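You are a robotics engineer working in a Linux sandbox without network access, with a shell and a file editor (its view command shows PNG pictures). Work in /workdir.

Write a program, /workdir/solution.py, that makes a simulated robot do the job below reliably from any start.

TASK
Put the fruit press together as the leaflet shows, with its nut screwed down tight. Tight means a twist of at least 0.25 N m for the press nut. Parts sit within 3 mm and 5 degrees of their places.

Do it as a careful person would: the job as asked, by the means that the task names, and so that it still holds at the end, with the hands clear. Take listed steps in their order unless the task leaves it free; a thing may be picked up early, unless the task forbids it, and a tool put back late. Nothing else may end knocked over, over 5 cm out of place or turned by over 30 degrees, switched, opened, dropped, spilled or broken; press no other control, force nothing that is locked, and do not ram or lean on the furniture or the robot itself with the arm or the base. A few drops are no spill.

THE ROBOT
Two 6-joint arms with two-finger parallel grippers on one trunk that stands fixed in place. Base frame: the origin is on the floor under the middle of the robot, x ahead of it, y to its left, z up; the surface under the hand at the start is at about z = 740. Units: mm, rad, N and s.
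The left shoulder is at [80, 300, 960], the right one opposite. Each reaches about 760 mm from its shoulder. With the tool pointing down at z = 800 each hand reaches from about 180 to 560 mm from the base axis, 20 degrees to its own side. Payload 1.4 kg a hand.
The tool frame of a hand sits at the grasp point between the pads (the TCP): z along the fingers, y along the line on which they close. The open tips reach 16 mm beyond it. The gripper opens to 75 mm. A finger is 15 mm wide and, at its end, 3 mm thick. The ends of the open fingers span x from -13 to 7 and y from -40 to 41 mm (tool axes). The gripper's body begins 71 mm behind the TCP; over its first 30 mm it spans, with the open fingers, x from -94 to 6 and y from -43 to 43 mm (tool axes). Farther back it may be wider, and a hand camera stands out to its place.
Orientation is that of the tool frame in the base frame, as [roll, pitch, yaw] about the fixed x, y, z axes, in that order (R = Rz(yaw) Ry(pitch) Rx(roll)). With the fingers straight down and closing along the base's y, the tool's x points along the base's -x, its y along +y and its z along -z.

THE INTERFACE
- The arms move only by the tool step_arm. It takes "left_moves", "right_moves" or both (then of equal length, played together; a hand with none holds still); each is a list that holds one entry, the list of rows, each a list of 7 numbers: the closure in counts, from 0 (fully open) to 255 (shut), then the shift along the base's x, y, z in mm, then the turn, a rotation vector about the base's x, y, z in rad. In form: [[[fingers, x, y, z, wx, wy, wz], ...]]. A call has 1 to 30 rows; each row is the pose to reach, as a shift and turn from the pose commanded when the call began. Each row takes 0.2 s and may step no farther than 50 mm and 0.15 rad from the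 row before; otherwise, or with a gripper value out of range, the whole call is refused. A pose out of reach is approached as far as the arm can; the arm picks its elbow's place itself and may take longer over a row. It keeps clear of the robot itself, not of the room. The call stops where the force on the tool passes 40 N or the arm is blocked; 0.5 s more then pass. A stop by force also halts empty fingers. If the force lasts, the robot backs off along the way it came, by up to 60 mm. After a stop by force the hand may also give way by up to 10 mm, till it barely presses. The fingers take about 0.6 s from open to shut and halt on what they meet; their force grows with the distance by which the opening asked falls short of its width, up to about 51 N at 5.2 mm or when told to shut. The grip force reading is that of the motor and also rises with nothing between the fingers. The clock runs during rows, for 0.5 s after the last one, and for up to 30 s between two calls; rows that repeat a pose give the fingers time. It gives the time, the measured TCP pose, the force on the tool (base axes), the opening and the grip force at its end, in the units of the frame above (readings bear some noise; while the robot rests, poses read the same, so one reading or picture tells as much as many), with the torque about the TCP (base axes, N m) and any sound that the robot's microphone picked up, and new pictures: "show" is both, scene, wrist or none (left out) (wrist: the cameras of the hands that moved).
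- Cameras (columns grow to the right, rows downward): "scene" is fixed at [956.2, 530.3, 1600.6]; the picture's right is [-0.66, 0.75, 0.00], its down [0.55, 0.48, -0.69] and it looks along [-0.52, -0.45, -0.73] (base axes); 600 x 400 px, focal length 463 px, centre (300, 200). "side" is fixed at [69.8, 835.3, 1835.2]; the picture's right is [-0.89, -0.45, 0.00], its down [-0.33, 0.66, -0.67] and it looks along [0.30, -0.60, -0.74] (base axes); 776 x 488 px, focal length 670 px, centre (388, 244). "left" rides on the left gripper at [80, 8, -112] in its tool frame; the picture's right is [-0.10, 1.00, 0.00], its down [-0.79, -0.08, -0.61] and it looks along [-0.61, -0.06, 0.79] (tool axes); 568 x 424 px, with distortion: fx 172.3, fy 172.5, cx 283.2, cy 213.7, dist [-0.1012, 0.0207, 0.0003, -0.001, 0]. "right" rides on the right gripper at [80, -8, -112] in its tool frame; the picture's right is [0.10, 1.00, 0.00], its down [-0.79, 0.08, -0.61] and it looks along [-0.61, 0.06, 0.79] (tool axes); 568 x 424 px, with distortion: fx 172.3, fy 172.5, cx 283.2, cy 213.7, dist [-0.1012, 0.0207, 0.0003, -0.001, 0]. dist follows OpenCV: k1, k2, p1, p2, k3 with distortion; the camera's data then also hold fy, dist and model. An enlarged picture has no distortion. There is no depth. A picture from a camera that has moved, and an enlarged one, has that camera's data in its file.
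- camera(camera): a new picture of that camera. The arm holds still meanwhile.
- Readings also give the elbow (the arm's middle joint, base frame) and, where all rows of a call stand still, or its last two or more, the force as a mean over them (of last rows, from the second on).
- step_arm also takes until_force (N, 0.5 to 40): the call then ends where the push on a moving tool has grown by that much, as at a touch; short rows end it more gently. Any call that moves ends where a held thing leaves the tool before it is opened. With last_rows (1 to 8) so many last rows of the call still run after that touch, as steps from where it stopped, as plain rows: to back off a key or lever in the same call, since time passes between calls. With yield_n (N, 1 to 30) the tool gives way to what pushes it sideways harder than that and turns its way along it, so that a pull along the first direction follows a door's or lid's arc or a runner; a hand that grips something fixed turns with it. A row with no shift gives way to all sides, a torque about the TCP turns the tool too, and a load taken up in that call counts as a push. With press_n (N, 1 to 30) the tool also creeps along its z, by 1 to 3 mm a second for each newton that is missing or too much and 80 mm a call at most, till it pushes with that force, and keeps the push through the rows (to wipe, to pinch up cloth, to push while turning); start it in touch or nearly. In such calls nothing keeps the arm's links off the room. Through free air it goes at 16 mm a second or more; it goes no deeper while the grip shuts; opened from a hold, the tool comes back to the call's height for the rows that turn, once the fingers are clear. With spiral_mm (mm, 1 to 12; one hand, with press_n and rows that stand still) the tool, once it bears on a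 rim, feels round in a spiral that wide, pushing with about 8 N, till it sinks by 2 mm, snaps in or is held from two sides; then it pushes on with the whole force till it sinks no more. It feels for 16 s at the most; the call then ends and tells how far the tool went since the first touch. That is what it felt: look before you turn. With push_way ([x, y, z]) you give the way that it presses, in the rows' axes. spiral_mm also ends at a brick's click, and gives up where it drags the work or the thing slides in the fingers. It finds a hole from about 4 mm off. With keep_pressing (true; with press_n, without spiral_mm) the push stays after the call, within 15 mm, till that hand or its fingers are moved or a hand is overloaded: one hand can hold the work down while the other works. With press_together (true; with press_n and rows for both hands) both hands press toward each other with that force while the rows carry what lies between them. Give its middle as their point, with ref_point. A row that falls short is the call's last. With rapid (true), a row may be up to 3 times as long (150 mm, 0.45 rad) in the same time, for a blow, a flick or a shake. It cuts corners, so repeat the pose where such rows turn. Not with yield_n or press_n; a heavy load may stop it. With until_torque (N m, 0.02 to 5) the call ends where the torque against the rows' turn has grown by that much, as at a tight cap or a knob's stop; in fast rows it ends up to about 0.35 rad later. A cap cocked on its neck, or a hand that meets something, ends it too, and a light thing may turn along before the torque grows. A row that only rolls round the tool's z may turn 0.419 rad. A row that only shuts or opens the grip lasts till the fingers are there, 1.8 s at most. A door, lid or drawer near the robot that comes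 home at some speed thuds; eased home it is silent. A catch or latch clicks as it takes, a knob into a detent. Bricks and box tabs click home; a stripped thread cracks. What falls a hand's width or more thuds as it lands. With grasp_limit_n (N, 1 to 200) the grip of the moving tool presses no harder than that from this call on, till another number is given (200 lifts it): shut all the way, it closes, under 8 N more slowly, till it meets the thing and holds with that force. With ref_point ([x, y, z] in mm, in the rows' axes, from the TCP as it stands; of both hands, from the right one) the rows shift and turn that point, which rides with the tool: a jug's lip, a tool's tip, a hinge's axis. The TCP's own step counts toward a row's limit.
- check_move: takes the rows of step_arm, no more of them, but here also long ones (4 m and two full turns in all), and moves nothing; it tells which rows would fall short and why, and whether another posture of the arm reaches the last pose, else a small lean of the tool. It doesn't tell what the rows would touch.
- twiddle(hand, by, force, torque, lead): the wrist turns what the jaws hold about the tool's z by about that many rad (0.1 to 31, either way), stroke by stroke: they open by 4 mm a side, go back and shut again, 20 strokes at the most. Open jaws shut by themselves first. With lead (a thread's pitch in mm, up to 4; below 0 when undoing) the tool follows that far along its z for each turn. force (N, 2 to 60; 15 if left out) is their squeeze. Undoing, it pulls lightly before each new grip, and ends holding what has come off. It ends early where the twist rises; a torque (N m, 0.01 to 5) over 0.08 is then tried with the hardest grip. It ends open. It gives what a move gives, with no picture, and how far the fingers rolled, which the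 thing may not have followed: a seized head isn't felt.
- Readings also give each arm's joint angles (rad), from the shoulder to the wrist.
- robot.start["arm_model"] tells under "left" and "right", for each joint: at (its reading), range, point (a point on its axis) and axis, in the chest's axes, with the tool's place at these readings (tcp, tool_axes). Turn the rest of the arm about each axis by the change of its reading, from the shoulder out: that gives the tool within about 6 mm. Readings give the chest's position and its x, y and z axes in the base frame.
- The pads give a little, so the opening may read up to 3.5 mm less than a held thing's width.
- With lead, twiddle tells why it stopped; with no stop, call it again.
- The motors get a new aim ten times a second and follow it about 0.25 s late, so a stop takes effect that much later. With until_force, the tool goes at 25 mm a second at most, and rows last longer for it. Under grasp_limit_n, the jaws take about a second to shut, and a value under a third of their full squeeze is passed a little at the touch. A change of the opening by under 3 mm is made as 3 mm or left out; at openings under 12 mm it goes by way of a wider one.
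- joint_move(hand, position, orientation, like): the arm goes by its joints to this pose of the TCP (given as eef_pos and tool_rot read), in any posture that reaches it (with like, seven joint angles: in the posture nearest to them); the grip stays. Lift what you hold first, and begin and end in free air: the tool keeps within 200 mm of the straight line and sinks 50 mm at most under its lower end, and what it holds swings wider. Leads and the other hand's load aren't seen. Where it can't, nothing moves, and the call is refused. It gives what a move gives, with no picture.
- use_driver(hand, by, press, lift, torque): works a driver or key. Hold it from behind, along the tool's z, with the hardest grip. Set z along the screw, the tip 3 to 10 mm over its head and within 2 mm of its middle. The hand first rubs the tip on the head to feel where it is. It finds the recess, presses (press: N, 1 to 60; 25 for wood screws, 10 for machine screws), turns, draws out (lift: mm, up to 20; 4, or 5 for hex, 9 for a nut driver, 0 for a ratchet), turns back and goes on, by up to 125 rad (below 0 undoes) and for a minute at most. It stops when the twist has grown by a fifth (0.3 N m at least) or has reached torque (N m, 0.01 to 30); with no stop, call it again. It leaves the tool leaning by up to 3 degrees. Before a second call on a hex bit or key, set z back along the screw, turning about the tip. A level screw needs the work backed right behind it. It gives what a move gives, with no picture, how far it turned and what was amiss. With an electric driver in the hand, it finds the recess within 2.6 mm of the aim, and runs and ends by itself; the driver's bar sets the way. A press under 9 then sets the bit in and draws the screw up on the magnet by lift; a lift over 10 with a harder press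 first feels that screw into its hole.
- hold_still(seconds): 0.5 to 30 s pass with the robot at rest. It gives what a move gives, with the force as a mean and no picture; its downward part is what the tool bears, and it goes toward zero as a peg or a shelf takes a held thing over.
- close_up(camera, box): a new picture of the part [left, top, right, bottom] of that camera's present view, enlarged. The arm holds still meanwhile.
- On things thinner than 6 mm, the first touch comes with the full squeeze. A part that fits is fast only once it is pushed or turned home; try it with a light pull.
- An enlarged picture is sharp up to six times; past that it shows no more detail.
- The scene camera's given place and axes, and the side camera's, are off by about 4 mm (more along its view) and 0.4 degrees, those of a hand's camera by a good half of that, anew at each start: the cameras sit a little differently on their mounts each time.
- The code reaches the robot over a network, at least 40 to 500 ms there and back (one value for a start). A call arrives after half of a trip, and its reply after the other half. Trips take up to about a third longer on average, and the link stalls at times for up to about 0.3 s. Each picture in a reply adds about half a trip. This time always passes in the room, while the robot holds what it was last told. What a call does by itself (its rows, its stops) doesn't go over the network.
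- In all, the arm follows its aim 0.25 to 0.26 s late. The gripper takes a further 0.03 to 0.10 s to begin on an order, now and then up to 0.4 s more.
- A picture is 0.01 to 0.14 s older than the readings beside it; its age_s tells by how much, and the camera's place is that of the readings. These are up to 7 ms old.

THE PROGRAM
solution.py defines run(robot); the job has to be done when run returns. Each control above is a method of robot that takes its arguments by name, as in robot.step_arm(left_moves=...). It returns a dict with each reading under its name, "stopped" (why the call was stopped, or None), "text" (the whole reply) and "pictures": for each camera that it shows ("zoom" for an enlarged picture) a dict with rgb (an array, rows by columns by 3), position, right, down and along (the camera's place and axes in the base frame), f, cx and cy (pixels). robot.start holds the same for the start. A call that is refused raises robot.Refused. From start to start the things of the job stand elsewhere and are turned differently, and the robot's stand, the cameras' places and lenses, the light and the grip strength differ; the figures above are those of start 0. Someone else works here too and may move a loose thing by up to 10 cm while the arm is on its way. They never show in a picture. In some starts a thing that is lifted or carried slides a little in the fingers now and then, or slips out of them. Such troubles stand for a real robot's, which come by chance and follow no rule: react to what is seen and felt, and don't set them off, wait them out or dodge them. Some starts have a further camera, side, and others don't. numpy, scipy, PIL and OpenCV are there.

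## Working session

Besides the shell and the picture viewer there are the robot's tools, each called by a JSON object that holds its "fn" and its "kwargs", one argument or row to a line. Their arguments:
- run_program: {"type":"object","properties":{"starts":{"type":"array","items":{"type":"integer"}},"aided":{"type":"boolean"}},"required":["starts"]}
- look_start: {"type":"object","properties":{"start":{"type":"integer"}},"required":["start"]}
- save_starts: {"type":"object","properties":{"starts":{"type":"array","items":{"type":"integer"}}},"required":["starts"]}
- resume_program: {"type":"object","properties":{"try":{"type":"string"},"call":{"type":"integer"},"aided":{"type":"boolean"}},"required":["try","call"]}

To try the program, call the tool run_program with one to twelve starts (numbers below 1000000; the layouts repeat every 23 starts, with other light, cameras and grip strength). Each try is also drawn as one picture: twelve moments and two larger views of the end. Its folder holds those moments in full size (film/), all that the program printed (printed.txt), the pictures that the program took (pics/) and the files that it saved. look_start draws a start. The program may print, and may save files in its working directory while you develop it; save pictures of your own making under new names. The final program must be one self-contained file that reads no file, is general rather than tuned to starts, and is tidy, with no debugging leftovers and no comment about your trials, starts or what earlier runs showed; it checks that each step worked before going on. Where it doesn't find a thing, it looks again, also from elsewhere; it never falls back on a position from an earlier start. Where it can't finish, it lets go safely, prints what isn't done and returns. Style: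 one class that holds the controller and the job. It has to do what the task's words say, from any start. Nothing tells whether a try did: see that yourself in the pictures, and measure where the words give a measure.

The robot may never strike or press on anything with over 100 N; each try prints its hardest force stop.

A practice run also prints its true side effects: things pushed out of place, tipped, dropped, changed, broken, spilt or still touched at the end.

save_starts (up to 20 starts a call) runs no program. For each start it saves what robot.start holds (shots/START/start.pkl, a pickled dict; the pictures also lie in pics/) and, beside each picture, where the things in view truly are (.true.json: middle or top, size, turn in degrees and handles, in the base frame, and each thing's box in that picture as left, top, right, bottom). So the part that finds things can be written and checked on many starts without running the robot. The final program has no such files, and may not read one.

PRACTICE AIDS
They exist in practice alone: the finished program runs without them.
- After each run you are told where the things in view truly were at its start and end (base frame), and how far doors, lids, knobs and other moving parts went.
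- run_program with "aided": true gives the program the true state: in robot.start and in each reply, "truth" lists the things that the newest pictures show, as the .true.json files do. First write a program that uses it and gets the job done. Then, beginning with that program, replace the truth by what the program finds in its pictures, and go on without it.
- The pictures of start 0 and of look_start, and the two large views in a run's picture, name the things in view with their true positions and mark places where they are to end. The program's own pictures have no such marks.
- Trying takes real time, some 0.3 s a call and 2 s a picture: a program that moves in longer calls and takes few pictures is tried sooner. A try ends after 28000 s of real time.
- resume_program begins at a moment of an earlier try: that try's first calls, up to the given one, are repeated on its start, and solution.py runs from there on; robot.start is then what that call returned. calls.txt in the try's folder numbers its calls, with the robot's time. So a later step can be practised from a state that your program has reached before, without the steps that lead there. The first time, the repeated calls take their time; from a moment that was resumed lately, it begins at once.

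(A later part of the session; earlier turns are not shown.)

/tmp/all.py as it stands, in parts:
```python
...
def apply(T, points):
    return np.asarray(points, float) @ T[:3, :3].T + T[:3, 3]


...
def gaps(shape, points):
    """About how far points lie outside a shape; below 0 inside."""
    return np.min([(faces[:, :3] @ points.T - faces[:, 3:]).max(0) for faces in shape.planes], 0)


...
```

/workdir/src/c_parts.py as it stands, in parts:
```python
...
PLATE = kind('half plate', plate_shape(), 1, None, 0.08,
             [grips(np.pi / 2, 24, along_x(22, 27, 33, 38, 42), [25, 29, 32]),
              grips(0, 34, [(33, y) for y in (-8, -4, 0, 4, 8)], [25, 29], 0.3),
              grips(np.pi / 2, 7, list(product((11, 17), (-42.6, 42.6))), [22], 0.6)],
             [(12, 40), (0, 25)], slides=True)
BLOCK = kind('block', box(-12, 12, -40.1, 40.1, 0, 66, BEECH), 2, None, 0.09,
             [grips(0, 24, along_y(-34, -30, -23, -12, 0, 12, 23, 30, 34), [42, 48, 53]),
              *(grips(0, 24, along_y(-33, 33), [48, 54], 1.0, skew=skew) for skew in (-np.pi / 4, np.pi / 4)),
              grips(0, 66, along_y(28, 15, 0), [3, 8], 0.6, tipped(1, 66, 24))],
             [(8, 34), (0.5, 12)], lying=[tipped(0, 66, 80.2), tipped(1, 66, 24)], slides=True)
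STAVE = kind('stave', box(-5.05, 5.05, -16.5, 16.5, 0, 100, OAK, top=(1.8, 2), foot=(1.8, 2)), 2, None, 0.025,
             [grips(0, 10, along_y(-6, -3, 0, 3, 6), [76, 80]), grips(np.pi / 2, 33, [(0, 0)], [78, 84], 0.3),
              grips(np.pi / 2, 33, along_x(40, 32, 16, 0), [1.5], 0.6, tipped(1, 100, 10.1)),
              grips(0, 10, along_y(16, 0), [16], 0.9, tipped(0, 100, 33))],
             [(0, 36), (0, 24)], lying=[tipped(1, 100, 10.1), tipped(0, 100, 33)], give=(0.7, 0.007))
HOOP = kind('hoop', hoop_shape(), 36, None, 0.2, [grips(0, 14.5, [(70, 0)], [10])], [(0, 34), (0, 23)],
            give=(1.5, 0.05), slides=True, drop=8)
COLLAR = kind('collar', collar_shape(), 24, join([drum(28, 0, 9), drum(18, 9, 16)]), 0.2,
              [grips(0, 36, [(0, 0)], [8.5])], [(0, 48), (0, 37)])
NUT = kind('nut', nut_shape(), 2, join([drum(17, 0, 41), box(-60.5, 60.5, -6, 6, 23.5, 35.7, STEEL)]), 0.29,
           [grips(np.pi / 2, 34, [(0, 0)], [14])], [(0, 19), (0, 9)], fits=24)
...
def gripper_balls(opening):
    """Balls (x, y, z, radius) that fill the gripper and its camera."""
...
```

```bash
cd /workdir && sed -n 260,520p src/f_job.py; cat dev/wrap.py; cat dev/build.sh dev/res.sh
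```

```text
        arm, searches = self.arms[hand], [(3, 3), (6.5, 3), (4, 7)]
        T = target @ inv(arm.hold)

        def miss():
            return (arm.held.pose - target)[:3, 3]

        home = max(0.25 * height, 3)
        for stage in [height - 11, -3] if height > 15 else [-3]:
            self.glide(hand, shifted(T, stage * UP), 5, free=False)
            while miss()[2] > max(stage + 3, home) and searches:
                self.jiggle(hand, shifted(T, (miss()[2] - 2) * UP), *searches.pop(0))
        return miss()[2] < home + 1 and np.hypot(*miss()[:2]) < 9

    def leave(self, hand):
        """Eases the arm, opens the fingers and draws them up."""
        arm = self.arms[hand]
        self.follow(hand, [self.posture(hand)], free=False)
        arm.held.lost, arm.held = True, None
        self.move_fingers(hand, max(arm.opening + GAP_TO_LEAVE + 2, 13))
        self.glide(hand, shifted(self.tool(hand), LIFT * UP))

    def put(self, plan):
        """Brings the held thing to the plan's end and leaves it there."""
        hand, arm, thing = plan.hand, self.arms[plan.hand], plan.thing
        drop = thing.part.drop * (plan.final and not plan.nudge)

        def end(shift):
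            return shifted(self.base.pose @ plan.end, shift)

        def servo(shift, tolerance):
            self.servo(hand, end(shift) @ inv(arm.hold), arm.hold[:3, 3], tolerance)

        if not plan.nudge:
            self.travel(hand, end(plan.shifts[0]) @ inv(arm.hold))
            for wary in (True, False, True):
                self.examine_hold(hand, wary)
                servo(plan.shifts[-1] + 4 * UP, 2.5)
                servo(plan.shifts[-1], 1.0)
                if plan.shifts is SET_DOWN:
                    self.glide(hand, end(-4 * UP) @ inv(arm.hold), 5, free=False)
                    break
                if self.lower(hand, end(drop * UP), plan.shifts[-1][2] - drop):
                    break
                self.glide(hand, end(plan.shifts[-1] + 8 * UP) @ inv(arm.hold), free=False)
            else:
                raise RuntimeError(f'the {thing.part.name} does not go into its place')
        if plan.final and thing.part.slides:
            servo(max(thing.pose[2, 3] - end(0 * UP)[2, 3], drop) * UP, 1.2)
        self.leave(hand)
        thing.pose = end(0 * UP)
        if plan.final:
            views = self.look_at_press(hand, apply(thing.pose, thing.part.skin))
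            found = fit(views, thing.part.shape, end(0 * UP), doubt(2, 1.5, 0.02, 0.03), self.shapes(thing))
            thing.pose, thing.lost = found.pose, found.support < 0.5
        else:
            thing.lost = False

    def sits(self, thing, place, play):
        """Whether a thing is in a place, give or take that play in the plane. The nut may be on its way down."""
        miss = apart(thing.part, thing.pose, self.base.pose @ place)
        turn = np.linalg.norm(miss[3:] if thing.part.fits < 10 else tilt_of(thing.pose))
        lowest = NUT_SEAT - place[2, 3] - 3 if thing.part is NUT else -3
        return np.hypot(*miss[:2]) < play and lowest < miss[2] < 3 + (thing.part is NUT) and turn < 0.05 + play / 100

    def unload(self, failed):
        """Sets down what a hand still holds after its plan has failed: in a stand, or else on the bench."""
        thing, part, slots = failed.thing, failed.thing.part, self.free_slots(failed.thing)
        wanted = np.zeros((2, len(part.grips.costs)), bool)
        wanted[failed.side, failed.grip] = True
        options = [(self.free_spots(thing, [rest], 100), SET_DOWN) for rest in part.rests[::-1 if slots else 1]]
        for poses, shifts in [(slots if failed.final else [], part.approach)] + options:
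            ways = poses and self.ways_to_leave(thing, poses, shifts, wanted)
            if ways and ways.merit.any():
                self.arms[failed.hand].plan = self.best_plan(thing, ways, ways)
                return self.put(self.arms[failed.hand].plan)
        raise RuntimeError(f'there is no room to set the {part.name} down')

    def free_hand(self):
        """Draws the working hand out of its trouble, and empties it."""
        if self.working:
            hand, arm = self.working, self.arms[self.working]
            arm.bias = np.zeros(6)
            self.find_aim(hand)
            if not arm.held:
                self.move_fingers(hand, arm.opening + GAP_TO_LEAVE + 2)
            self.glide(hand, over(self.tool(hand), 10 if arm.held else LIFT, arm.axial), free=False)
            if arm.held:
                self.unload(arm.plan)

    # ---- screwing the nut down

    def crank_poses(self, hand, nut, lean, angles, rise=0.0):
        """The tool with its fingertips at the nut's bar, by those angles round from the side that faces away from it."""
        centre = np.r_[self.base.pose[:2, 3], nut.pose[2, 3] + BAR_HEIGHT - 8 + rise]
        bearing = bearing_of(hand, centre)
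        R = tool_turn(bearing + 0.35 * (np.minimum(angles, np.pi) - np.pi / 2), lean)
        return pose(centre + CRANK_RADIUS * about(2, bearing + angles)[..., 0] - R @ TIP, R)

    def crank_angle(self, hand):
        centre = self.base.pose[:3, 3]
        way = apply(self.tool(hand), TIP) - centre
        return (np.arctan2(way[1], way[0]) - bearing_of(hand, centre) + 0.8) % (2 * np.pi) - 0.8

    def choose_crank(self, nut):
        """The hand and the lean that serve best to push the bar round."""
        balls, obstacles = gripper_balls(0), self.obstacles(nut) + [(drum(17, 0, 41), nut.pose)]

        def merit(option):
            tools = np.vstack([self.crank_poses(option[0], nut, option[1], np.linspace(0.35, 4.5, 15), rise) for rise in (-4, 30)])
            spare = self.spare(option[0], tools).min()
            clear = clearance(placed_balls(tools, balls), balls[:, 3], obstacles).min()
            return min(spare / 0.2, 1) + min(clear / 5, 1) - 0.5 * option[1]

        return max(product(SIDE, np.arange(0.6, 1.25, 0.05)), key=merit)

    def strain(self, hand, nut, lean):
        """Leans the fingertips on the bar harder and harder. Tells whether it stands the full twist."""
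        for share in (0.5, 0.8, 1, 1):
            angle = self.crank_angle(hand)
            way = about(2, bearing_of(hand, self.base.pose[:3, 3]) + angle - np.pi / 2)[:, 0]
            self.follow(hand, self.posture_for(hand, self.crank_poses(hand, nut, lean, np.full(2, angle))),
                        push=share * TWIST / CRANK_RADIUS * way, free=False)
            if angle - self.crank_angle(hand) > 0.3:
                return False
        return angle - self.crank_angle(hand) < 0.06 and -self.arms[hand].force @ way * CRANK_RADIUS > TWIST / 2

    def crank(self, hand, nut, lean):
        """Pushes the bar on by about half a turn. Tells whether the nut has become tight."""
        def sweep(angles, rise=0.0):
            return self.posture_for(hand, self.crank_poses(hand, nut, lean, angles, rise))

        angle = (yaw_of(nut.pose) - bearing_of(hand, nut.pose[:3, 3]) - 0.8) % np.pi + 1.4
        self.travel(hand, self.crank_poses(hand, nut, lean, angle, 32))
        self.glide(hand, self.crank_poses(hand, nut, lean, angle))
        step = 0.7 if nut.pose[2, 3] < BENCH_Z + NUT_SEAT + 3 else 2.0
        tight = False
        while angle > 0.4 and not tight:
            start, angle = angle, max(angle - step, 0.35)
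            self.follow(hand, sweep(np.linspace(start, angle, int((start - angle) / 0.25) + 2)[1:]), free=False)
            if self.crank_angle(hand) > angle + 0.3:
                tight = self.strain(hand, nut, lean)
                angle = self.crank_angle(hand)
        angle = self.crank_angle(hand) + 0.15
        self.follow(hand, [sweep(angle)] * 2 + [sweep(angle, rise) for rise in (11, 22, 32)], free=False)
        return tight

    def look_at_nut(self, hand, nut):
        """Measures the height of the nut on the spindle and the turn of its bar."""
        centre = np.r_[self.base.pose[:2, 3], nut.pose[2, 3]]
        views = self.look_at_press(hand, centre + drum(62, -5, 45).corners[0])
        others = self.shapes(nut)
        seen = [[(view, thinned(visible_edges(view, NUT.shape, T, others), 150)) for view in views]
                for T in pose(centre) @ turned(48)[:24]]
        turn = np.argmax([sum(agreement(view, e, e.uv[None], 4)[0] for view, e in both if len(e.uv)) for both in seen])
        found = fit(views, NUT.shape, standing(*centre, turn * np.pi / 24), doubt(1, 2, 0.02, 0.1), others)
        nut.pose = found.pose
        if found.support < FOUND or np.linalg.norm(nut.pose[:2, 3] - centre[:2]) > 4 or tilt_of(nut.pose) > 0.12:
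            nut.lost = True
            raise RuntimeError('the nut is not on the spindle')

    def tighten(self, nut):
        """Cranks the nut down till it has twice stood the full twist."""
        hand, lean = self.choose_crank(nut)
        self.travel(hand, self.crank_poses(hand, nut, lean, np.pi / 2, 45))
        self.move_fingers(hand, 0)
        self.look_at_nut(hand, nut)
        proofs = 0
        for _ in range(24):
            proofs = proofs + 1 if self.crank(hand, nut, lean) else 0
            self.look_at_nut(hand, nut)
            if proofs >= 2 and nut.pose[2, 3] < BENCH_Z + NUT_SEAT + 3:
                return
        raise RuntimeError('the nut does not come tight')

    # ---- the job

    def prepare(self):
        for hand in SIDE:
            self.find_aim(hand)
            self.follow(hand, np.linspace(self.posture(hand), self.posture(hand) - [0, 0.25, 0, 0, 0, 0], 5)[1:])
            self.park(hand)
        self.find_base()
        for hand in SIDE:
            self.calibrate(hand)
            self.learn_fingers(hand)
        self.survey()

    def do_step(self, number):
        """Brings a part to its place in that step of the leaflet, and sees that it sits there."""
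        part, place = STEPS[number]
        loose = [thing for thing in self.things if thing.part is part and not thing.placed]
        troubles, troubled = 0, False
        for attempt in range(16):
            plan = None
            try:
                if troubled:
                    self.free_hand()
                troubled = False
                for thing in self.things:
                    if thing.lost:
                        self.hunt(thing, place)
                for thing in loose:
                    if self.sits(thing, place, min(2.2 + 0.2 * attempt, 3)):
                        if part is NUT:
                            self.tighten(thing)
                        thing.placed = True
                        return
                plan = self.choose(loose, [place for other, place in STEPS[number:] if other is part])
                self.take(plan)
                self.put(plan)
            except self.troubles as trouble:
                troubles, troubled = troubles + 1, True
                if troubles > 6:
                    raise
                print(f'{trouble}; trying again')
            if plan and (troubled or plan.final):
                plan.thing.failures += (plan,)
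        raise RuntimeError(f'the {part.name} does not stay in its place')

    def assemble(self):
        """Does the job as far as it can, tells what is left undone, and clears the hands away."""
        done = 0
        try:
            self.prepare()
            while done < len(STEPS):
                self.do_step(done)
                done += 1
            print('the press is put together and its nut is tight')
        except self.troubles as trouble:
            print(f'{trouble}. Not done: ' + ', '.join(dict.fromkeys(part.name for part, _ in STEPS[done:])))
        for _ in range(3):
            with suppress(*self.troubles):
                if done < len(STEPS):
                    self.free_hand()
                if self.working:
                    self.park(self.working)
                return


def run(robot):
    PressAssembler(robot).assemble()


# ======================================================================== dev wrapper
import pickle, time, traceback, os, sys
np.set_printoptions(precision=2, suppress=True, linewidth=200)
_D = SimpleNamespace(log=None, t0=time.time(), clock=0, n=0, depth=0, job=None, truth=[], quiet=0, rec=None, last=None)
_NAMES = {id(v.shape): k for k, v in list(globals().items()) if hasattr(v, 'shape') and hasattr(v, 'skin')}


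def say(*a):
    print('%6.1f %5.0f ' % (_D.clock, time.time() - _D.t0) + ' ' * _D.depth, *a, file=_D.log, flush=True)


def _p(T):
    return '[%.1f %.1f %.1f y%.1f t%.1f]' % (*T[:3, 3], np.degrees(yaw_of(T)), np.degrees(tilt_of(T)))


def _x(x):
    return '[%.1f %.1f %.1f | %.1f %.1f %.1f]' % (*x[:3], *np.degrees(x[3:]))


def _s(a):
    if isinstance(a, np.ndarray) and a.shape == (4, 4): return _p(a)
    if isinstance(a, np.ndarray): return str(a.ravel()) if a.size < 7 else '<%s>' % (a.shape,)
    if hasattr(a, 'merit') and hasattr(a, 'come'): return '{%s %s merit %.2f w%d/%d lean %.0f pad %s %s -> %s%s}' % (a.thing.part.name, a.hand, a.merit, a.thing.part.grips.widths[a.grip], a.thing.part.grips.spans[a.grip], np.degrees(np.arctan2(-a.come[2, 0], -a.come[2, 2])), apply(a.come, PAD).round(), _p(a.start), _p(a.end), (' NUDGE' if a.nudge else '') if a.final else ' RELAY')
    if hasattr(a, 'merit'): return 'ways'
    if hasattr(a, 'part'): return a.part.name + _p(a.pose)
    if hasattr(a, 'skin'): return a.name
    if hasattr(a, 'rgb'): return 'v%d' % a.number
    if isinstance(a, (list, tuple)): return '(' + ' '.join(map(_s, a[:6])) + ')'
    if isinstance(a, (float, np.floating)): return '%.2f' % a
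    if isinstance(a, (str, int, bool, np.bool_, type(None))): return str(a)
    if isinstance(a, SimpleNamespace) and not hasattr(a, 'planes'): return '{' + ' '.join(k + '=' + _s(v) for k, v in vars(a).items()) + '}'
    return '.'


class _Robot:
    def __init__(s, robot): s.robot, s.start, s.Refused, s.calls = robot, robot.start, robot.Refused, 0

    def __getattr__(s, name):
        def call(**kw):
            r = getattr(s.robot, name)(**kw); s.calls += 1
            _D.clock = r.get('clock', _D.clock); _D.last = r
            if r.get('truth'): _D.truth = r['truth']
            extra = [l for l in r['text'].split('\n') if not l.strip().startswith(('left_', 'right_', 'clock', 'chest', 'truth', 'left joints', 'right joints'))]
            if name != 'close_up' and (r.get('stopped') or any(extra)): say('ROBOT', name, r.get('stopped'), extra)
            return r
        return call


def _draw(view, shape, T, others, text):
    im = (255 * (view.rgb / 255) ** 0.7).astype(np.uint8)
    E = visible_edges(view, shape, T, others)
    if len(E.uv):
        for uv, w, g in zip(E.uv, E.way, nearest_peaks(*edge_peaks(view, E, 4), np.zeros(len(E.uv)), 1.2)[1]):
            t = w[::-1] * [1, -1]
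            cv2.line(im, tuple(np.rint((uv - t) * 16).astype(int)), tuple(np.rint((uv + t) * 16).astype(int)), (0, 255, 255) if g > .4 else (255, 0, 255), 1, cv2.LINE_AA, 4)
    cv2.putText(im, text, (3, 30), 0, .5, (255, 255, 0))
    return im[..., ::-1]


_TRUTH = {'STAVE': 'oak stave', 'PLATE': 'half plate', 'BLOCK': 'press block', 'HOOP': 'steel hoop', 'COLLAR': 'thrust collar'}


def _truth(name, T):
    near = [t for t in _D.truth if t['name'] == _TRUTH.get(name)]
    if not near: return ''
    c = apply(T, {'STAVE': [0, 0, 50], 'PLATE': [29.5, 0, 21], 'BLOCK': [0, 0, 33], 'HOOP': [0, 0, 11.5], 'COLLAR': [0, 0, 8]}[name])
    t = min(near, key=lambda t: np.linalg.norm(c - t['centre']))
    return 'TRUE-EST %s yaw %s tilt %s' % (np.array(t['centre']) - c, t['yaw'], t['tilt'])


_fit = fit


def fit(views, shape, prior, cov, others, *a, **kw):
    f = _fit(views, shape, prior, cov, others, *a, **kw)
    if not _D.quiet:
        name = _NAMES.get(id(shape), 'shape%d' % len(shape.looks))
        say('fit', name, _s(views), 'sup %.2f n %d' % (f.support, f.count), _x(offset(f.pose, prior)), _p(f.pose), _truth(name, f.pose))
        for v in views: cv2.imwrite('fits/%03d_%s.jpg' % (v.number, name), _draw(v, shape, f.pose, others, '%s %.2f' % (name, f.support)))
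        pickle.dump(('fit', name, [(v.number, v.camera) for v in views], prior, cov, [(_NAMES.get(id(s)), T) for s, T in others], f.pose, f.support), _D.rec); _D.rec.flush()
    return f


def _wrap(name, quiet=False, result=True):
    if not hasattr(PressAssembler, name): return
    inner = getattr(PressAssembler, name)

    def outer(self, *a, **kw):
        say(name, *map(_s, a), *(k + '=' + _s(v) for k, v in kw.items())); _D.depth += 1; _D.quiet += quiet
        try: r = inner(self, *a, **kw)
        except RuntimeError as e:
            if not hasattr(e, 'said'): say('TROUBLE', e); e.said = True
            raise
        finally: _D.depth -= 1; _D.quiet -= quiet
        if r is not None and result: say(' ->', _s(r))
        return r
    setattr(PressAssembler, name, outer)


_look, _follow = PressAssembler.look, PressAssembler.follow


def _dev_look(self, camera, points):
    v = _look(self, camera, points); _D.n += 1; v.number = _D.n
    pic = dict(_D.last['pictures']['zoom']); pic['rgb'] = cv2.imencode('.png', pic['rgb'])[1]
    pickle.dump(('view', v.number, camera, pic, v.camera, {h: (a.opening, self.tool(h)) for h, a in self.arms.items()}), _D.rec); _D.rec.flush()
    return v


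def _dev_follow(self, hand, postures, *a, **kw):
    q0 = self.posture(hand)
    try: return _follow(self, hand, postures, *a, **kw)
    finally:
        arm = self.arms[hand]; T = self.tool_for(hand, postures[-1]); pt = arm.hold[:3, 3] if arm.held else PAD
        say('.', 'call', self.robot.calls, hand[0], len(postures), 'miss', apply(self.tool(hand), pt) - apply(T, pt), 'F', arm.force, 'open %.1f' % arm.opening)
        pickle.dump(('move', hand, q0, np.array(postures), self.posture(hand), inverse(hand, arm.aim), arm.joints, arm.force, _D.last[hand + '_moment'], self.load(hand), kw), _D.rec)


PressAssembler.look, PressAssembler.follow = _dev_look, _dev_follow
for _n in 'park calibrate learn_fingers survey travel do_step choose relay take put examine_hold lower jiggle leave hunt make_out free_hand unload tighten strain crank choose_crank'.split(): _wrap(_n)
_wrap('find', quiet=True); _wrap('find_base', quiet=True)


def _state(job):
    return dict(errors=job.errors, cov=job.cov, mounts=job.mounts, working=job.working, bias={h: a.bias for h, a in job.arms.items()},
                aim={h: a.aim for h, a in job.arms.items()}, closure={h: a.closure for h, a in job.arms.items()}, calls=job.robot.calls, bench=job.bench,
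                things=[(_NAMES[id(t.part.shape)], t.pose, t.placed) for t in job.things],
                held={h: ([t is a.held for t in job.things].index(True), a.hold, a.width) for h, a in job.arms.items() if a.held})


def _restore(job, st):
    job.errors, job.cov, job.mounts, job.working = st['errors'], st['cov'], st['mounts'], st['working']
    job.things = [Thing(globals()[n], T, p) for n, T, p in st['things']]; job.base = job.things[0]
    for h, a in job.arms.items(): a.bias, a.aim, a.closure, a.astray = st['bias'][h], st['aim'][h], st['closure'][h], False
    if job.cov[33, 33] > 1e-3:
        for h in SIDE:
            r = np.arange(69)[ARM[h]][REST]; job.errors[r] = 0; job.cov[r] = 0; job.cov[:, r] = 0; job.cov[r, r] = ARM_SPREAD[REST] ** 2
    job.robot.calls = st['calls']; job.bench = st['bench']
    for h, (i, hold, width) in st.get('held', {}).items(): job.arms[h].held, job.arms[h].hold, job.arms[h].first_hold, job.arms[h].width = job.things[i], hold, hold, width


def mark(job, name):
    pickle.dump(_state(job), open('states/%s.pkl' % name, 'wb')); say('=== MARK', name, 'after call', job.robot.calls)


if hasattr(PressAssembler, 'do_step'):
    _do_step = PressAssembler.do_step

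    def _dev_step(self, number):
        pickle.dump(_state(self), open('states/%02d.pkl' % number, 'wb')); say('=== STEP', number, 'after call', self.robot.calls)
        return _do_step(self, number)
    PressAssembler.do_step = _dev_step


def _main(job):
    job.assemble()


def run(robot):
    _D.log = open('log.txt', 'w'); _D.rec = open('rec.pkl', 'wb'); _D.t0 = time.time()
    for d in ('fits', 'states'): os.makedirs(d, exist_ok=True)
    if 'scene' not in robot.start['pictures'] or 'left' not in robot.start['pictures']:
        robot.start['pictures'].update(pickle.load(open(_FROM + '/states/pictures.pkl', 'rb')))
    pickle.dump({k: v for k, v in robot.start['pictures'].items() if k != 'zoom'}, open('states/pictures.pkl', 'wb'))
    _D.job = job = PressAssembler(_Robot(robot)); _D.last = robot.start
    try: _main(job)
    except Exception: say(traceback.format_exc()); print(traceback.format_exc()[-300:])
    pickle.dump(_state(job), open('states/end.pkl', 'wb')); say('END cpu %.0f' % time.process_time())
#!/bin/bash
# build.sh [final | extra files...]
cd /workdir
if [ "$1" = final ]; then cat src/*.py > solution.py; else cat src/*.py dev/wrap.py "$@" > solution.py; fi
python -c "
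import ast;ast.parse(open('solution.py').read())" && wc -l solution.py
#!/bin/bash
# res.sh RUN STEP LAST [extra]: build a solution that resumes RUN at STEP and goes on till LAST; prints the call to resume at
cat > /tmp/res.py <<X


_FROM = '/workdir/runs/$1'


def _main(job):
    _restore(job, pickle.load(open('/workdir/runs/$1/states/' + '$2'.zfill(2) + '.pkl', 'rb')))
    for number in range(${FROM:-$2}, $3 + 1): job.do_step(number) if number < 18 else job.park(job.working)
    _after(job)


def _after(job): pass
X
/workdir/dev/build.sh /tmp/res.py $4
python -c "
import pickle;print('call',pickle.load(open('/workdir/runs/$1/states/'+'$2'.zfill(2)+'.pkl','rb'))['calls'])"
```

```bash
cd /workdir && cat dev/off.py; cat dev/sub.py; cat dev/v5.py; cat /tmp/v7.py; cat dev/sum.sh; cat dev/lg.sh
```

```text
import os
os.environ['OMP_NUM_THREADS']=os.environ['OPENBLAS_NUM_THREADS']='1'
import pickle, time, sys, json, glob
from PIL import Image
open('/tmp/all.py','w').write(''.join(open(f).read() for f in sorted(glob.glob('/workdir/src/*.py'))))
for _f in ('/tmp/all.py','/workdir/dev/tools.py'): exec(compile(open(_f).read(),_f,'exec'))
cv2.setNumThreads(1)
np.set_printoptions(precision=2,suppress=True,linewidth=190,legacy='1.25')
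def records(run):
    with open(f'/workdir/runs/{run}/rec.pkl','rb') as f:
        while True:
            try: yield pickle.load(f)
            except Exception: return
def views_of(run,want=None):
    V={}
    for r in records(run):
        if r[0]=='view' and (want is None or r[1] in want):
            _,n,name,pic,cam,arms=r; pic['rgb']=cv2.imdecode(pic['rgb'],1); v=new_view(pic); v.name=name; v.camera=cam; v.number=n; v.arms=arms; v.raw=pic['rgb']
            for h,(o,T) in arms.items():
                v.screens.append((gripper_shape(round(o)),T))
                if h!=name: v.screens.append((arm_shape(h,inverse(h,T)),np.eye(4)))
            V[n]=v
    return V
def job_of(run,state='end',cls=None):
    st=pickle.load(open(f'/workdir/runs/{run}/states/{state}.pkl','rb'))
    class R: start=pickle.load(open('/workdir/shots/0/start.pkl','rb')); Refused=KeyError
    job=(cls or PressAssembler)(R)
    job.errors, job.cov, job.mounts = st['errors'], st['cov'], st['mounts']
    job.things=[Thing(globals()[n],T,p) for n,T,p in st['things']]; job.base=job.things[0]
    job.bench=np.vstack([apply(t.pose,t.part.skin) for t in job.things])
    return job
def P(T): return '[%.1f %.1f %.1f y%.1f t%.1f]' % (*T[:3, 3], np.degrees(yaw_of(T)), np.degrees(tilt_of(T)))
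def X(x): return '[%.1f %.1f %.1f | %.1f %.1f %.1f]' % (*x[:3], *np.degrees(x[3:]))
def sub(f,a,b):
    f='/workdir/'+f; s=open(f).read(); assert s.count(a)==1,(f,a,s.count(a)); open(f,'w').write(s.replace(a,b))
def cut(f,a,b,new):
    "replace from the start of a up to (not including) b"
    f='/workdir/'+f; s=open(f).read(); assert s.count(a)==1,(f,a,s.count(a)); i=s.index(a); j=s.index(b,i+1) if b else len(s); open(f,'w').write(s[:i]+new+s[j:])
exec(open('/workdir/dev/off.py').read())
# offline dry run of the planner on surveyed layouts
def dry(J,s,verbose):
    B=J.base.pose; have=[t.part for t in J.things]; out=[]
    if not any(p is NUT for p in have): J.add(NUT,B@standing(-125,400,0,1.57))
    if not any(p is STRAINER for p in have): J.add(HOLDER,B@standing(-120,230,0,.2)); J.add(STRAINER,B@standing(-120,230,8,.2))
    for n,(part,place) in enumerate(STEPS):
        for k in range(3):
            t=time.time()
            try: plan=J.choose([x for x in J.things if x.part is part and not x.placed],[p for o,p in STEPS[n:] if o is part])
            except Exception as e: out.append(f'\n   {n} {part.name} FAIL {e} {time.time()-t:.0f}s\n'); [x for x in J.things if x.part is part and not x.placed][0].placed=True; break
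            G=plan.come; lean=np.degrees(np.arctan2(-G[2,0],-G[2,2]))
            out.append(f'{part.name[:3]}{"" if plan.final else "*"}:{plan.hand[0]}{plan.merit:.1f}/{lean:.0f}/{part.grips.widths[plan.grip]:.0f}'+(f'({time.time()-t:.0f}s)' if time.time()-t>3 else ''))
            if verbose: print(n,out[-1],P(plan.start),P(B@plan.end),apply(G,PAD),time.time()-t)
            plan.thing.pose=B@plan.end; J.working=plan.hand
            if plan.final: plan.thing.placed=True; break
    print(s,' '.join(out),flush=True)
if __name__=='__main__':
  for s in sys.argv[1].split(','): dry(job_of('008_start'+s),s,len(sys.argv)>2)
__name__='x'
exec(open('/workdir/dev/v5.py').read())
for r in sys.argv[1].split(','): dry(job_of(r,'00'),r,False)
#!/bin/bash
# sum.sh RUN [from] : key events only
sed -n "/=== STEP ${2:-0} /,/=== STEP $((${3:-20}+1)) /p" /workdir/runs/$1/log.txt | grep -v "^ \[\|fit BASE\|do_step\| take {\| put {\| choose\| \. call\| travel \| park \| leave \| examine_hold\| crank \| strain \|-> False\|-> True\| relay " | cut -c1-7,14-${W:-200} | sed 's/  */ /g'
#!/bin/bash
# lg.sh RUN STEP [STEP2]: compact log of steps
f=/workdir/runs/$1/log.txt
sed -n "/=== STEP $2 /,/=== STEP $((${3:-$2}+1)) /p" $f | grep -v "^ \[\|fit BASE\|do_step\| take {\| put {\| sits {\|choose" | cut -c14-${W:-190}
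```

```bash
cd /workdir && cat > /tmp/g1.py <<'E'
import sys; sys.path.insert(0,'/workdir/dev')
from off import *
for name in 'STRAINER PLATE BLOCK STAVE HOOP COLLAR NUT'.split():
    part=getattr(X,name) if hasattr(X,name) else globals()[name]
    g=part.grips
    cl=[]
    for come,span in zip(g.comes,g.spans):
        b=gripper_balls(span)
        cl.append((gaps(part.solid,apply(come,b[:,:3]))-b[:,3]).min())
    cl=np.array(cl)
    print(name,len(cl))
    for w,s in sorted(set(zip(g.widths,g.spans))):
        m=(g.widths==w)&(g.spans==s)
        print('   w',w,'span',s,m.sum(),'pct',np.percentile(cl[m],[0,10,25,50,75,100]).round(1),'n<-1.5',(cl[m]<-1.5).sum(),'n<1',(cl[m]<1).sum())
E
python /tmp/g1.py
```

```text
STRAINER 400
   w 3 span 17.0 250 pct [6.9 6.9 6.9 6.9 6.9 6.9] n<-1.5 0 n<1 0
   w 30 span 44.0 150 pct [7.1 7.1 7.1 7.1 7.1 7.1] n<-1.5 0 n<1 0
PLATE 1450
   w 7 span 21.0 200 pct [-0.1 -0.   0.1  0.1  0.2  0.2] n<-1.5 0 n<1 200
   w 24 span 38.0 750 pct [2.9 3.1 3.2 6.9 6.9 6.9] n<-1.5 0 n<1 0
   w 34 span 48.0 500 pct [-2.2  3.   3.1  3.2  7.   7. ] n<-1.5 10 n<1 28
BLOCK 1746
   w 24 span 38.0 1350 pct [-0.4  7.   7.   7.   7.   7. ] n<-1.5 0 n<1 2
   w 24 span 64.0 96 pct [-9.9 -6.1 -2.9  2.8  5.7  5.8] n<-1.5 36 n<1 48
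   w 66 span 75.0 300 pct [4.5 4.5 4.5 4.5 4.5 4.5] n<-1.5 0 n<1 0
STAVE 900
   w 10 span 24.0 600 pct [6.9 6.9 6.9 6.9 6.9 6.9] n<-1.5 0 n<1 0
   w 33 span 47.0 300 pct [-0.9  7.   7.   7.   7.   7. ] n<-1.5 0 n<1 1
HOOP 50
   w 14.5 span 28.5 50 pct [-8.9 -4.4  1.4  4.   5.3  6. ] n<-1.5 6 n<1 12
COLLAR 50
   w 36 span 50.0 50 pct [-0.6 -0.5 -0.4 -0.4 -0.3 -0.3] n<-1.5 0 n<1 50
NUT 50
   w 34 span 48.0 50 pct [4.6 6.8 6.8 6.8 6.9 6.9] n<-1.5 0 n<1 0
```

```bash
cd /workdir && grep -n "ROBOT" runs/023_start*/log.txt runs/021_start*/log.txt | cut -c1-420 | head -30; grep -n -B12 -A14 "blocked" runs/023_start6/log.txt | cut -c1-220 | head -90
```

```text
runs/023_start11/log.txt:244: 263.2   285    ROBOT step_arm None ['left hand out of reach, approached as far as the arm can: row 1 (row 1: the arm is stretched; short by 0.0 mm and 0.07 rad)']
runs/023_start2/log.txt:186: 232.5   234    ROBOT step_arm stopped in row 2 (right hand): the held thing left the tool; the commanded pose is now the measured one ['stopped in row 2 (right hand): the held thing left the tool; the commanded pose is now the measured one']
runs/023_start2/log.txt:190: 233.5   234    ROBOT joint_move stopped (right hand): the held thing left the tool; the commanded pose is now the measured one ['stopped (right hand): the held thing left the tool; the commanded pose is now the measured one']
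runs/023_start6/log.txt:1044:1053.9  1595      ROBOT step_arm stopped in row 3 (right hand): the arm was blocked (hand on something outside); the commanded pose is now the measured one ['stops so far: 1', 'stopped in row 3 (right hand): the arm was blocked (hand on something outside); the commanded pose is now the measured one']
runs/023_start6/log.txt:1048:1054.8  1596    ROBOT joint_move None ['stops so far: 1']
runs/023_start6/log.txt:1049:1056.0  1597    ROBOT step_arm None ['stops so far: 1']
runs/023_start6/log.txt:1050:1057.2  1598    ROBOT step_arm None ['stops so far: 1']
runs/023_start6/log.txt:1056:1058.3  1600     ROBOT step_arm None ['stops so far: 1']
runs/023_start6/log.txt:1058:1059.6  1601    ROBOT step_arm None ['stops so far: 1']
runs/023_start6/log.txt:1064:1062.5  1607      ROBOT step_arm None ['stops so far: 1']
runs/023_start6/log.txt:1066:1063.9  1608     ROBOT step_arm None ['stops so far: 1']
runs/023_start6/log.txt:1068:1065.2  1610     ROBOT step_arm None ['stops so far: 1']
runs/023_start6/log.txt:1071:1066.9  1614      ROBOT step_arm stopped in row 3 (right hand): the arm was blocked (hand on something outside); the commanded pose is now the measured one ['stops so far: 2', 'stopped in row 3 (right hand): the arm was blocked (hand on something outside); the commanded pose is now the measured one']
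runs/023_start6/log.txt:1075:1067.7  1615    ROBOT joint_move None ['stops so far: 2']
runs/023_start6/log.txt:1076:1068.9  1616    ROBOT step_arm None ['stops so far: 2']
runs/023_start6/log.txt:1077:1070.3  1617    ROBOT step_arm None ['stops so far: 2']
runs/023_start6/log.txt:1083:1071.5  1618     ROBOT step_arm None ['stops so far: 2']
runs/023_start6/log.txt:1085:1072.8  1619    ROBOT step_arm None ['stops so far: 2']
runs/023_start6/log.txt:1091:1075.3  1624      ROBOT step_arm None ['stops so far: 2']
runs/023_start6/log.txt:1093:1076.8  1626     ROBOT step_arm None ['stops so far: 2']
runs/023_start6/log.txt:1095:1078.0  1628     ROBOT step_arm None ['stops so far: 2']
runs/023_start6/log.txt:1098:1079.2  1630      ROBOT step_arm None ['stops so far: 2']
runs/023_start6/log.txt:1100:1080.2  1632      ROBOT step_arm None ['stops so far: 2']
runs/023_start6/log.txt:1102:1081.3  1634      ROBOT step_arm None ['stops so far: 2']
runs/023_start6/log.txt:1104:1082.3  1636      ROBOT step_arm None ['stops so far: 2']
runs/023_start6/log.txt:1107:1084.3  1639     ROBOT step_arm None ['stops so far: 2']
runs/023_start6/log.txt:1115:1087.2  1645      ROBOT step_arm None ['stops so far: 2']
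runs/023_start6/log.txt:1117:1088.8  1647     ROBOT step_arm None ['stops so far: 2']
runs/023_start6/log.txt:1119:1090.0  1649     ROBOT step_arm None ['stops so far: 2']
runs/023_start6/log.txt:1122:1091.3  1651      ROBOT step_arm None ['stops so far: 2']
1032-1041.4  1577    fit BASE (v143) sup 0.74 n 660 [0.0 -0.0 -0.0 | -0.0 -0.0 0.0] [565.5 -46.9 740.0 y0.2 t0.0] 
1033-1041.4  1578    fit BASE (v144) sup 0.57 n 80 [0.3 0.1 0.4 | 0.0 -0.1 -0.0] [565.8 -46.8 740.4 y0.2 t0.1] 
1034-1041.4  1579    fit NUT (v143 v144) sup 0.72 n 319 [-0.2 -0.3 -0.6 | -0.0 0.4 -4.6] [565.3 -47.2 889.6 y40.4 t0.4] 
1035-1041.4  1579    crank right nut[565.3 -47.2 889.6 y40.4 t0.4] 0.75
1036-1041.4  1579     travel right [547.5 -101.8 954.2 y-121.9 t137.0]
1037-1046.1  1583      . call 652 r 14 miss [ 0.69 -0.67 -2.16] F [-2.  -0.1 -0.7] open 0.0
1038-1047.3  1585     . call 653 r 3 miss [-0.1  -0.19  0.86] F [ 0.8 -0.4  1. ] open 0.0
1039-1048.5  1586     . call 654 r 3 miss [ 3.01 -4.88 -1.36] F [3.2 0.5 1.1] open 0.0
1040-1049.8  1588     . call 655 r 3 miss [ 0.77 -4.96 -0.64] F [ 2.1 -1.3 -1.5] open 0.0
1041-1051.0  1590     . call 656 r 3 miss [-0.27 -3.61 -2.18] F [-2.8 -2.5 -0.2] open 0.0
1042-1052.2  1592     . call 657 r 3 miss [-16.27  -7.15  -2.38] F [-8.1 -5.8  2.7] open 0.0
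1043-1052.2  1592     strain right nut[565.3 -47.2 889.6 y40.4 t0.4] 0.75
1044:1053.9  1595      ROBOT step_arm stopped in row 3 (right hand): the arm was blocked (hand on something outside); the commanded pose is now the measured one ['stops so far: 1', 'stopped in row 3 (right hand): the arm
1045-1053.9  1595      . call 658 r 2 miss [-0.6  -7.35 -5.58] F [-0.3  0.   0.5] open 0.0
1046:1053.9  1595      TROUBLE the right arm was stopped: stopped in row 3 (right hand): the arm was blocked (hand on something outside); the commanded pose is now the measured one
1047-1053.9  1595   free_hand
1048-1054.8  1596    ROBOT joint_move None ['stops so far: 1']
1049-1056.0  1597    ROBOT step_arm None ['stops so far: 1']
1050-1057.2  1598    ROBOT step_arm None ['stops so far: 1']
1051-1057.2  1598    . call 661 r 3 miss [-0.74  0.11 -2.71] F [-2.  -1.9 -1.1] open 9.9
1052-1057.2  1598   tighten nut[565.3 -47.2 889.6 y40.4 t0.4]
1053-1057.2  1598    choose_crank nut[565.3 -47.2 889.6 y40.4 t0.4]
1054-1057.2  1598     -> (right 0.75)
1055-1057.2  1598    travel right [534.9 -8.5 967.2 y-153.4 t137.0]
1056-1058.3  1600     ROBOT step_arm None ['stops so far: 1']
1057-1058.3  1600     . call 662 r 2 miss [ 0.66 -0.97 -1.87] F [-0.2  0.2 -1.1] open 9.9
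1058-1059.6  1601    ROBOT step_arm None ['stops so far: 1']
1059-1059.6  1602    fit BASE (v145) sup 0.74 n 661 [-0.0 -0.0 -0.0 | -0.0 -0.0 -0.0] [565.5 -46.9 740.0 y0.2 t0.0] 
1060-1059.6  1603    fit BASE (v146) sup 0.72 n 161 [0.4 0.5 0.7 | 0.1 -0.1 -0.0] [565.9 -46.4 740.7 y0.1 t0.1] 
1061-1059.6  1604    fit NUT (v145 v146) sup 0.68 n 304 [0.4 -0.4 -1.2 | -0.8 -0.1 2.4] [566.0 -47.2 888.4 y99.9 t0.8] 
1062-1059.6  1604    crank right nut[566.0 -47.2 888.4 y99.9 t0.8] 0.75
1063-1059.6  1604     travel right [523.4 -18.0 953.0 y-147.2 t137.0]
1064-1062.5  1607      ROBOT step_arm None ['stops so far: 1']
1065-1062.5  1607      . call 666 r 5 miss [ 0.1   0.21 -0.59] F [-1.7  0.  -0.8] open 0.0
1066-1063.9  1608     ROBOT step_arm None ['stops so far: 1']
1067-1063.9  1608     . call 667 r 4 miss [-0.91 -0.1   0.22] F [1.1 0.2 1.3] open 0.0
1068-1065.2  1610     ROBOT step_arm None ['stops so far: 1']
1069-1065.2  1610     . call 668 r 3 miss [-13.91  -4.68  -2.87] F [-8.6 -4.3  2.9] open 0.0
1070-1065.2  1610     strain right nut[566.0 -47.2 888.4 y99.9 t0.8] 0.75
1071:1066.9  1614      ROBOT step_arm stopped in row 3 (right hand): the arm was blocked (hand on something outside); the commanded pose is now the measured one ['stops so far: 2', 'stopped in row 3 (right hand): the arm
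1072-1066.9  1614      . call 669 r 2 miss [-2.68 -3.78 -5.13] F [ 1.  -0.4  0.2] open 0.0
1073:1066.9  1614      TROUBLE the right arm was stopped: stopped in row 3 (right hand): the arm was blocked (hand on something outside); the commanded pose is now the measured one
1074-1066.9  1614   free_hand
1075-1067.7  1615    ROBOT joint_move None ['stops so far: 2']
1076-1068.9  1616    ROBOT step_arm None ['stops so far: 2']
1077-1070.3  1617    ROBOT step_arm None ['stops so far: 2']
1078-1070.3  1617    . call 672 r 4 miss [-0.73  0.83 -1.37] F [ 0.3 -0.3 -1.8] open 9.9
1079-1070.3  1617   tighten nut[566.0 -47.2 888.4 y99.9 t0.8]
1080-1070.3  1617    choose_crank nut[566.0 -47.2 888.4 y99.9 t0.8]
1081-1070.3  1617     -> (right 0.75)
1082-1070.3  1617    travel right [534.9 -8.5 966.0 y-153.4 t137.0]
1083-1071.5  1618     ROBOT step_arm None ['stops so far: 2']
1084-1071.5  1618     . call 673 r 2 miss [-0.59  1.6  -2.1 ] F [-0.2  0.8 -1.4] open 9.9
1085-1072.8  1619    ROBOT step_arm None ['stops so far: 2']
1086-1072.8  1620    fit BASE (v147) sup 0.74 n 660 [-0.0 0.0 0.0 | -0.0 -0.0 -0.0] [565.5 -46.8 740.0 y0.2 t0.0] 
1087-1072.8  1621    fit BASE (v148) sup 0.70 n 152 [0.5 -0.2 0.6 | 0.0 -0.1 -0.0] [566.0 -47.1 740.6 y0.1 t0.1] 
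```

```bash
cd /workdir && sed -n 1087,1175p runs/023_start6/log.txt | grep -v "stops so far: 2'\]$" | cut -c1-170; for r in 023_start2 021_start0 021_start5; do echo == $r; grep -A6 " strain " runs/$r/log.txt | grep "call\|strain\|->" | cut -c14-140; done
```

```text
1072.8  1621    fit BASE (v148) sup 0.70 n 152 [0.5 -0.2 0.6 | 0.0 -0.1 -0.0] [566.0 -47.1 740.6 y0.1 t0.1] 
1072.8  1622    fit NUT (v147 v148) sup 0.69 n 302 [0.5 -0.4 0.0 | -0.9 -0.1 1.5] [566.0 -47.3 888.5 y99.0 t0.9] 
1072.8  1622    crank right nut[566.0 -47.3 888.5 y99.0 t0.9] 0.75
1072.8  1622     travel right [523.8 -17.5 953.0 y-147.5 t137.0]
1075.3  1624      . call 677 r 4 miss [ 0.45 -1.15 -0.67] F [-1.1 -0.7 -0.3] open 0.0
1076.8  1626     . call 678 r 4 miss [ 0.3  -0.18  0.41] F [ 0.1 -0.4  0.9] open 0.0
1078.0  1628     . call 679 r 3 miss [-15.1   -3.42  -3.67] F [-8.5 -4.3  1.4] open 0.0
1078.0  1628     strain right nut[566.0 -47.3 888.5 y99.0 t0.9] 0.75
1079.2  1630      . call 680 r 2 miss [ 2.5  -0.61 -1.1 ] F [-5.  -2.   1.5] open 0.0
1080.2  1632      . call 681 r 2 miss [ 3.6  -0.94 -1.17] F [-9.3 -4.1 -1.8] open 0.0
1081.3  1634      . call 682 r 2 miss [ 5.67 -1.56 -1.01] F [-16.2  -7.   -1.2] open 0.0
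1082.3  1636      . call 683 r 2 miss [ 0.53 -3.65 -1.48] F [-17.8  -4.9   0.1] open 0.0
1082.3  1636      -> True
1084.3  1639     . call 684 r 5 miss [-1.8   2.04 -2.35] F [-0.5  0.3 -0.5] open 0.0
1084.3  1639     -> True
1084.3  1641    fit BASE (v149) sup 0.74 n 661 [-0.0 -0.0 -0.0 | -0.0 -0.0 -0.0] [565.5 -46.9 740.0 y0.2 t0.0] 
1084.3  1642    fit BASE (v150) sup 0.72 n 155 [0.6 0.4 0.5 | 0.1 -0.1 -0.0] [566.1 -46.4 740.5 y0.1 t0.1] 
1084.3  1642    fit NUT (v149 v150) sup 0.70 n 296 [0.5 -0.5 0.1 | -0.8 -0.1 -0.6] [566.0 -47.3 888.5 y89.4 t0.8] 
1084.3  1642    crank right nut[566.0 -47.3 888.5 y89.4 t0.8] 0.75
1084.3  1642     travel right [529.8 -12.0 953.1 y-150.9 t137.0]
1087.2  1645      . call 687 r 5 miss [ 0.63 -0.13 12.08] F [1.1 1.2 1.2] open 0.0
1088.8  1647     . call 688 r 5 miss [-0.24 -0.27 -3.51] F [1.1 1.3 1. ] open 0.0
1090.0  1649     . call 689 r 3 miss [-16.29  -1.89  -5.41] F [-8.7 -4.4  1.4] open 0.0
1090.0  1649     strain right nut[566.0 -47.3 888.5 y89.4 t0.8] 0.75
1091.3  1651      . call 690 r 2 miss [ 2.69 -2.2  -2.84] F [-4.8 -0.2 -0.1] open 0.0
1092.5  1654      . call 691 r 2 miss [ 1.67 -3.09 -2.95] F [-12.4  -4.2  -2.2] open 0.0
1093.5  1656      . call 692 r 2 miss [ 1.33 -4.01 -2.86] F [-14.4  -3.5  -0.8] open 0.0
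1094.6  1658      . call 693 r 2 miss [ 0.76 -4.24 -3.12] F [-14.5  -4.2   0.7] open 0.0
1094.6  1658      -> True
1096.6  1661     . call 694 r 5 miss [-1.83  2.19 -3.43] F [-0.2 -0.9 -1.5] open 0.0
1096.6  1661     -> True
1096.6  1662    fit BASE (v151) sup 0.74 n 660 [-0.0 0.0 -0.0 | -0.0 -0.0 -0.0] [565.5 -46.9 740.0 y0.2 t0.0] 
1096.6  1663    fit BASE (v152) sup 0.69 n 169 [-0.9 1.7 0.3 | 0.1 0.0 0.1] [564.6 -45.1 740.3 y0.3 t0.1] 
1096.6  1664    fit NUT (v151 v152) sup 0.70 n 294 [0.5 0.0 0.1 | -0.6 -0.1 -1.1] [566.0 -46.8 888.6 y88.9 t0.6] 
1096.6  1664  park right
1104.1  1671   . call 697 r 28 miss [0.17 1.21 1.84] F [ 1.6 -1.5  1.8] open 0.0
1104.1  1671  END cpu 100
== 023_start2
    strain left nut[575.7 1.2 888.8 y166.6 t0.1] 0.90
     . call 639 l 2 miss [ 1.43  0.66 -1.73] F [-0.9 -3.9 -2.5] open 0.0
     . call 640 l 2 miss [ 2.02  2.47 -1.73] F [-10.7  -6.3  -1.5] open 0.0
     . call 641 l 2 miss [ 1.74  2.84 -1.36] F [-11.2  -7.9  -1.9] open 0.0
     . call 642 l 2 miss [ 0.64  2.17 -1.21] F [-13.9  -6.4  -1.2] open 0.0
     -> True
    . call 643 l 5 miss [-1.53 -0.5  -1.03] F [ 0.  -0.2 -1.2] open 0.0
    strain left nut[575.2 0.9 889.0 y105.8 t0.5] 0.90
     . call 650 l 2 miss [ 1.67  0.79 -4.32] F [-1.7 -5.5 -3. ] open 0.0
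     . call 651 l 2 miss [ 1.45  2.22 -4.3 ] F [-8.  -8.  -2.4] open 0.0
     . call 652 l 2 miss [ 0.75  2.5  -3.82] F [-14.   -6.6  -2.5] open 0.0
     . call 653 l 2 miss [-0.54  1.86 -3.77] F [-12.7  -6.2  -0.9] open 0.0
     -> True
    . call 654 l 5 miss [-1.69 -0.17 -0.95] F [-2.1  0.1 -1.3] open 0.0
== 021_start0
    strain right nut[513.5 -49.3 889.5 y42.2 t0.2] 0.60
     . call 597 r 2 miss [ 5.07  0.23 -0.78] F [-3.6 -1.4 -1. ] open 0.0
     . call 598 r 2 miss [ 7.   -0.59 -1.23] F [-13.4  -8.4  -2.1] open 0.0
     . call 599 r 2 miss [ 3.76 -3.28 -1.24] F [-17.5  -7.1  -2. ] open 0.0
     . call 600 r 2 miss [ 1.03 -4.4  -1.29] F [-16.9  -6.4  -0.1] open 0.0
     -> True
    . call 601 r 5 miss [-1.21 -1.33 -2.74] F [-0.8  0.3 -1.5] open 0.0
    strain right nut[513.5 -49.6 888.8 y90.5 t0.3] 0.60
     . call 607 r 2 miss [ 2.63 -1.89 -3.21] F [-4.   0.6 -1.1] open 0.0
     . call 608 r 2 miss [ 1.77 -2.58 -3.62] F [-13.6  -4.   -1.9] open 0.0
     . call 609 r 2 miss [ 1.51 -3.56 -3.33] F [-14.9  -4.4  -2.4] open 0.0
     . call 610 r 2 miss [ 0.88 -3.68 -3.52] F [-16.8  -6.   -2.1] open 0.0
     -> True
    . call 611 r 5 miss [-1.15  0.39 -2.51] F [-0.5 -0.9 -1.6] open 0.0
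== 021_start5
    strain left nut[436.0 367.1 889.7 y23.6 t0.3] 0.60
     . call 616 l 2 miss [ 1.89 -6.51 -3.2 ] F [-0.8  3.5 -1.9] open 0.0
     . call 617 l 2 miss [  1.92 -10.14  -3.65] F [-9.2  6.6 -1.7] open 0.0
     . call 618 l 2 miss [-2.64 -5.15 -4.06] F [-9.  10.9 -1.2] open 0.0
     . call 619 l 2 miss [-4.03 -3.01 -3.97] F [-10.   12.4  -1.3] open 0.0
     -> True
    . call 620 l 5 miss [-1.31  1.64 -1.83] F [ 0.  -0.3 -1.1] open 0.0
    strain left nut[436.0 367.1 888.8 y16.1 t0.2] 0.60
     . call 627 l 2 miss [ 1.08 -0.63  0.2 ] F [ 0.8 -5.5  1.8] open 0.0
     . call 628 l 2 miss [-1.19  2.    0.32] F [  6.5 -10.6  -0.2] open 0.0
     . call 629 l 2 miss [-0.54  1.32  0.42] F [  7.3 -16.3   0.3] open 0.0
     . call 630 l 2 miss [0.13 0.1  0.51] F [  5.9 -16.1   0.4] open 0.0
     -> True
    . call 631 l 5 miss [-0.15 -2.17 -0.53] F [-1.2  0.9 -0.5] open 0.0
```

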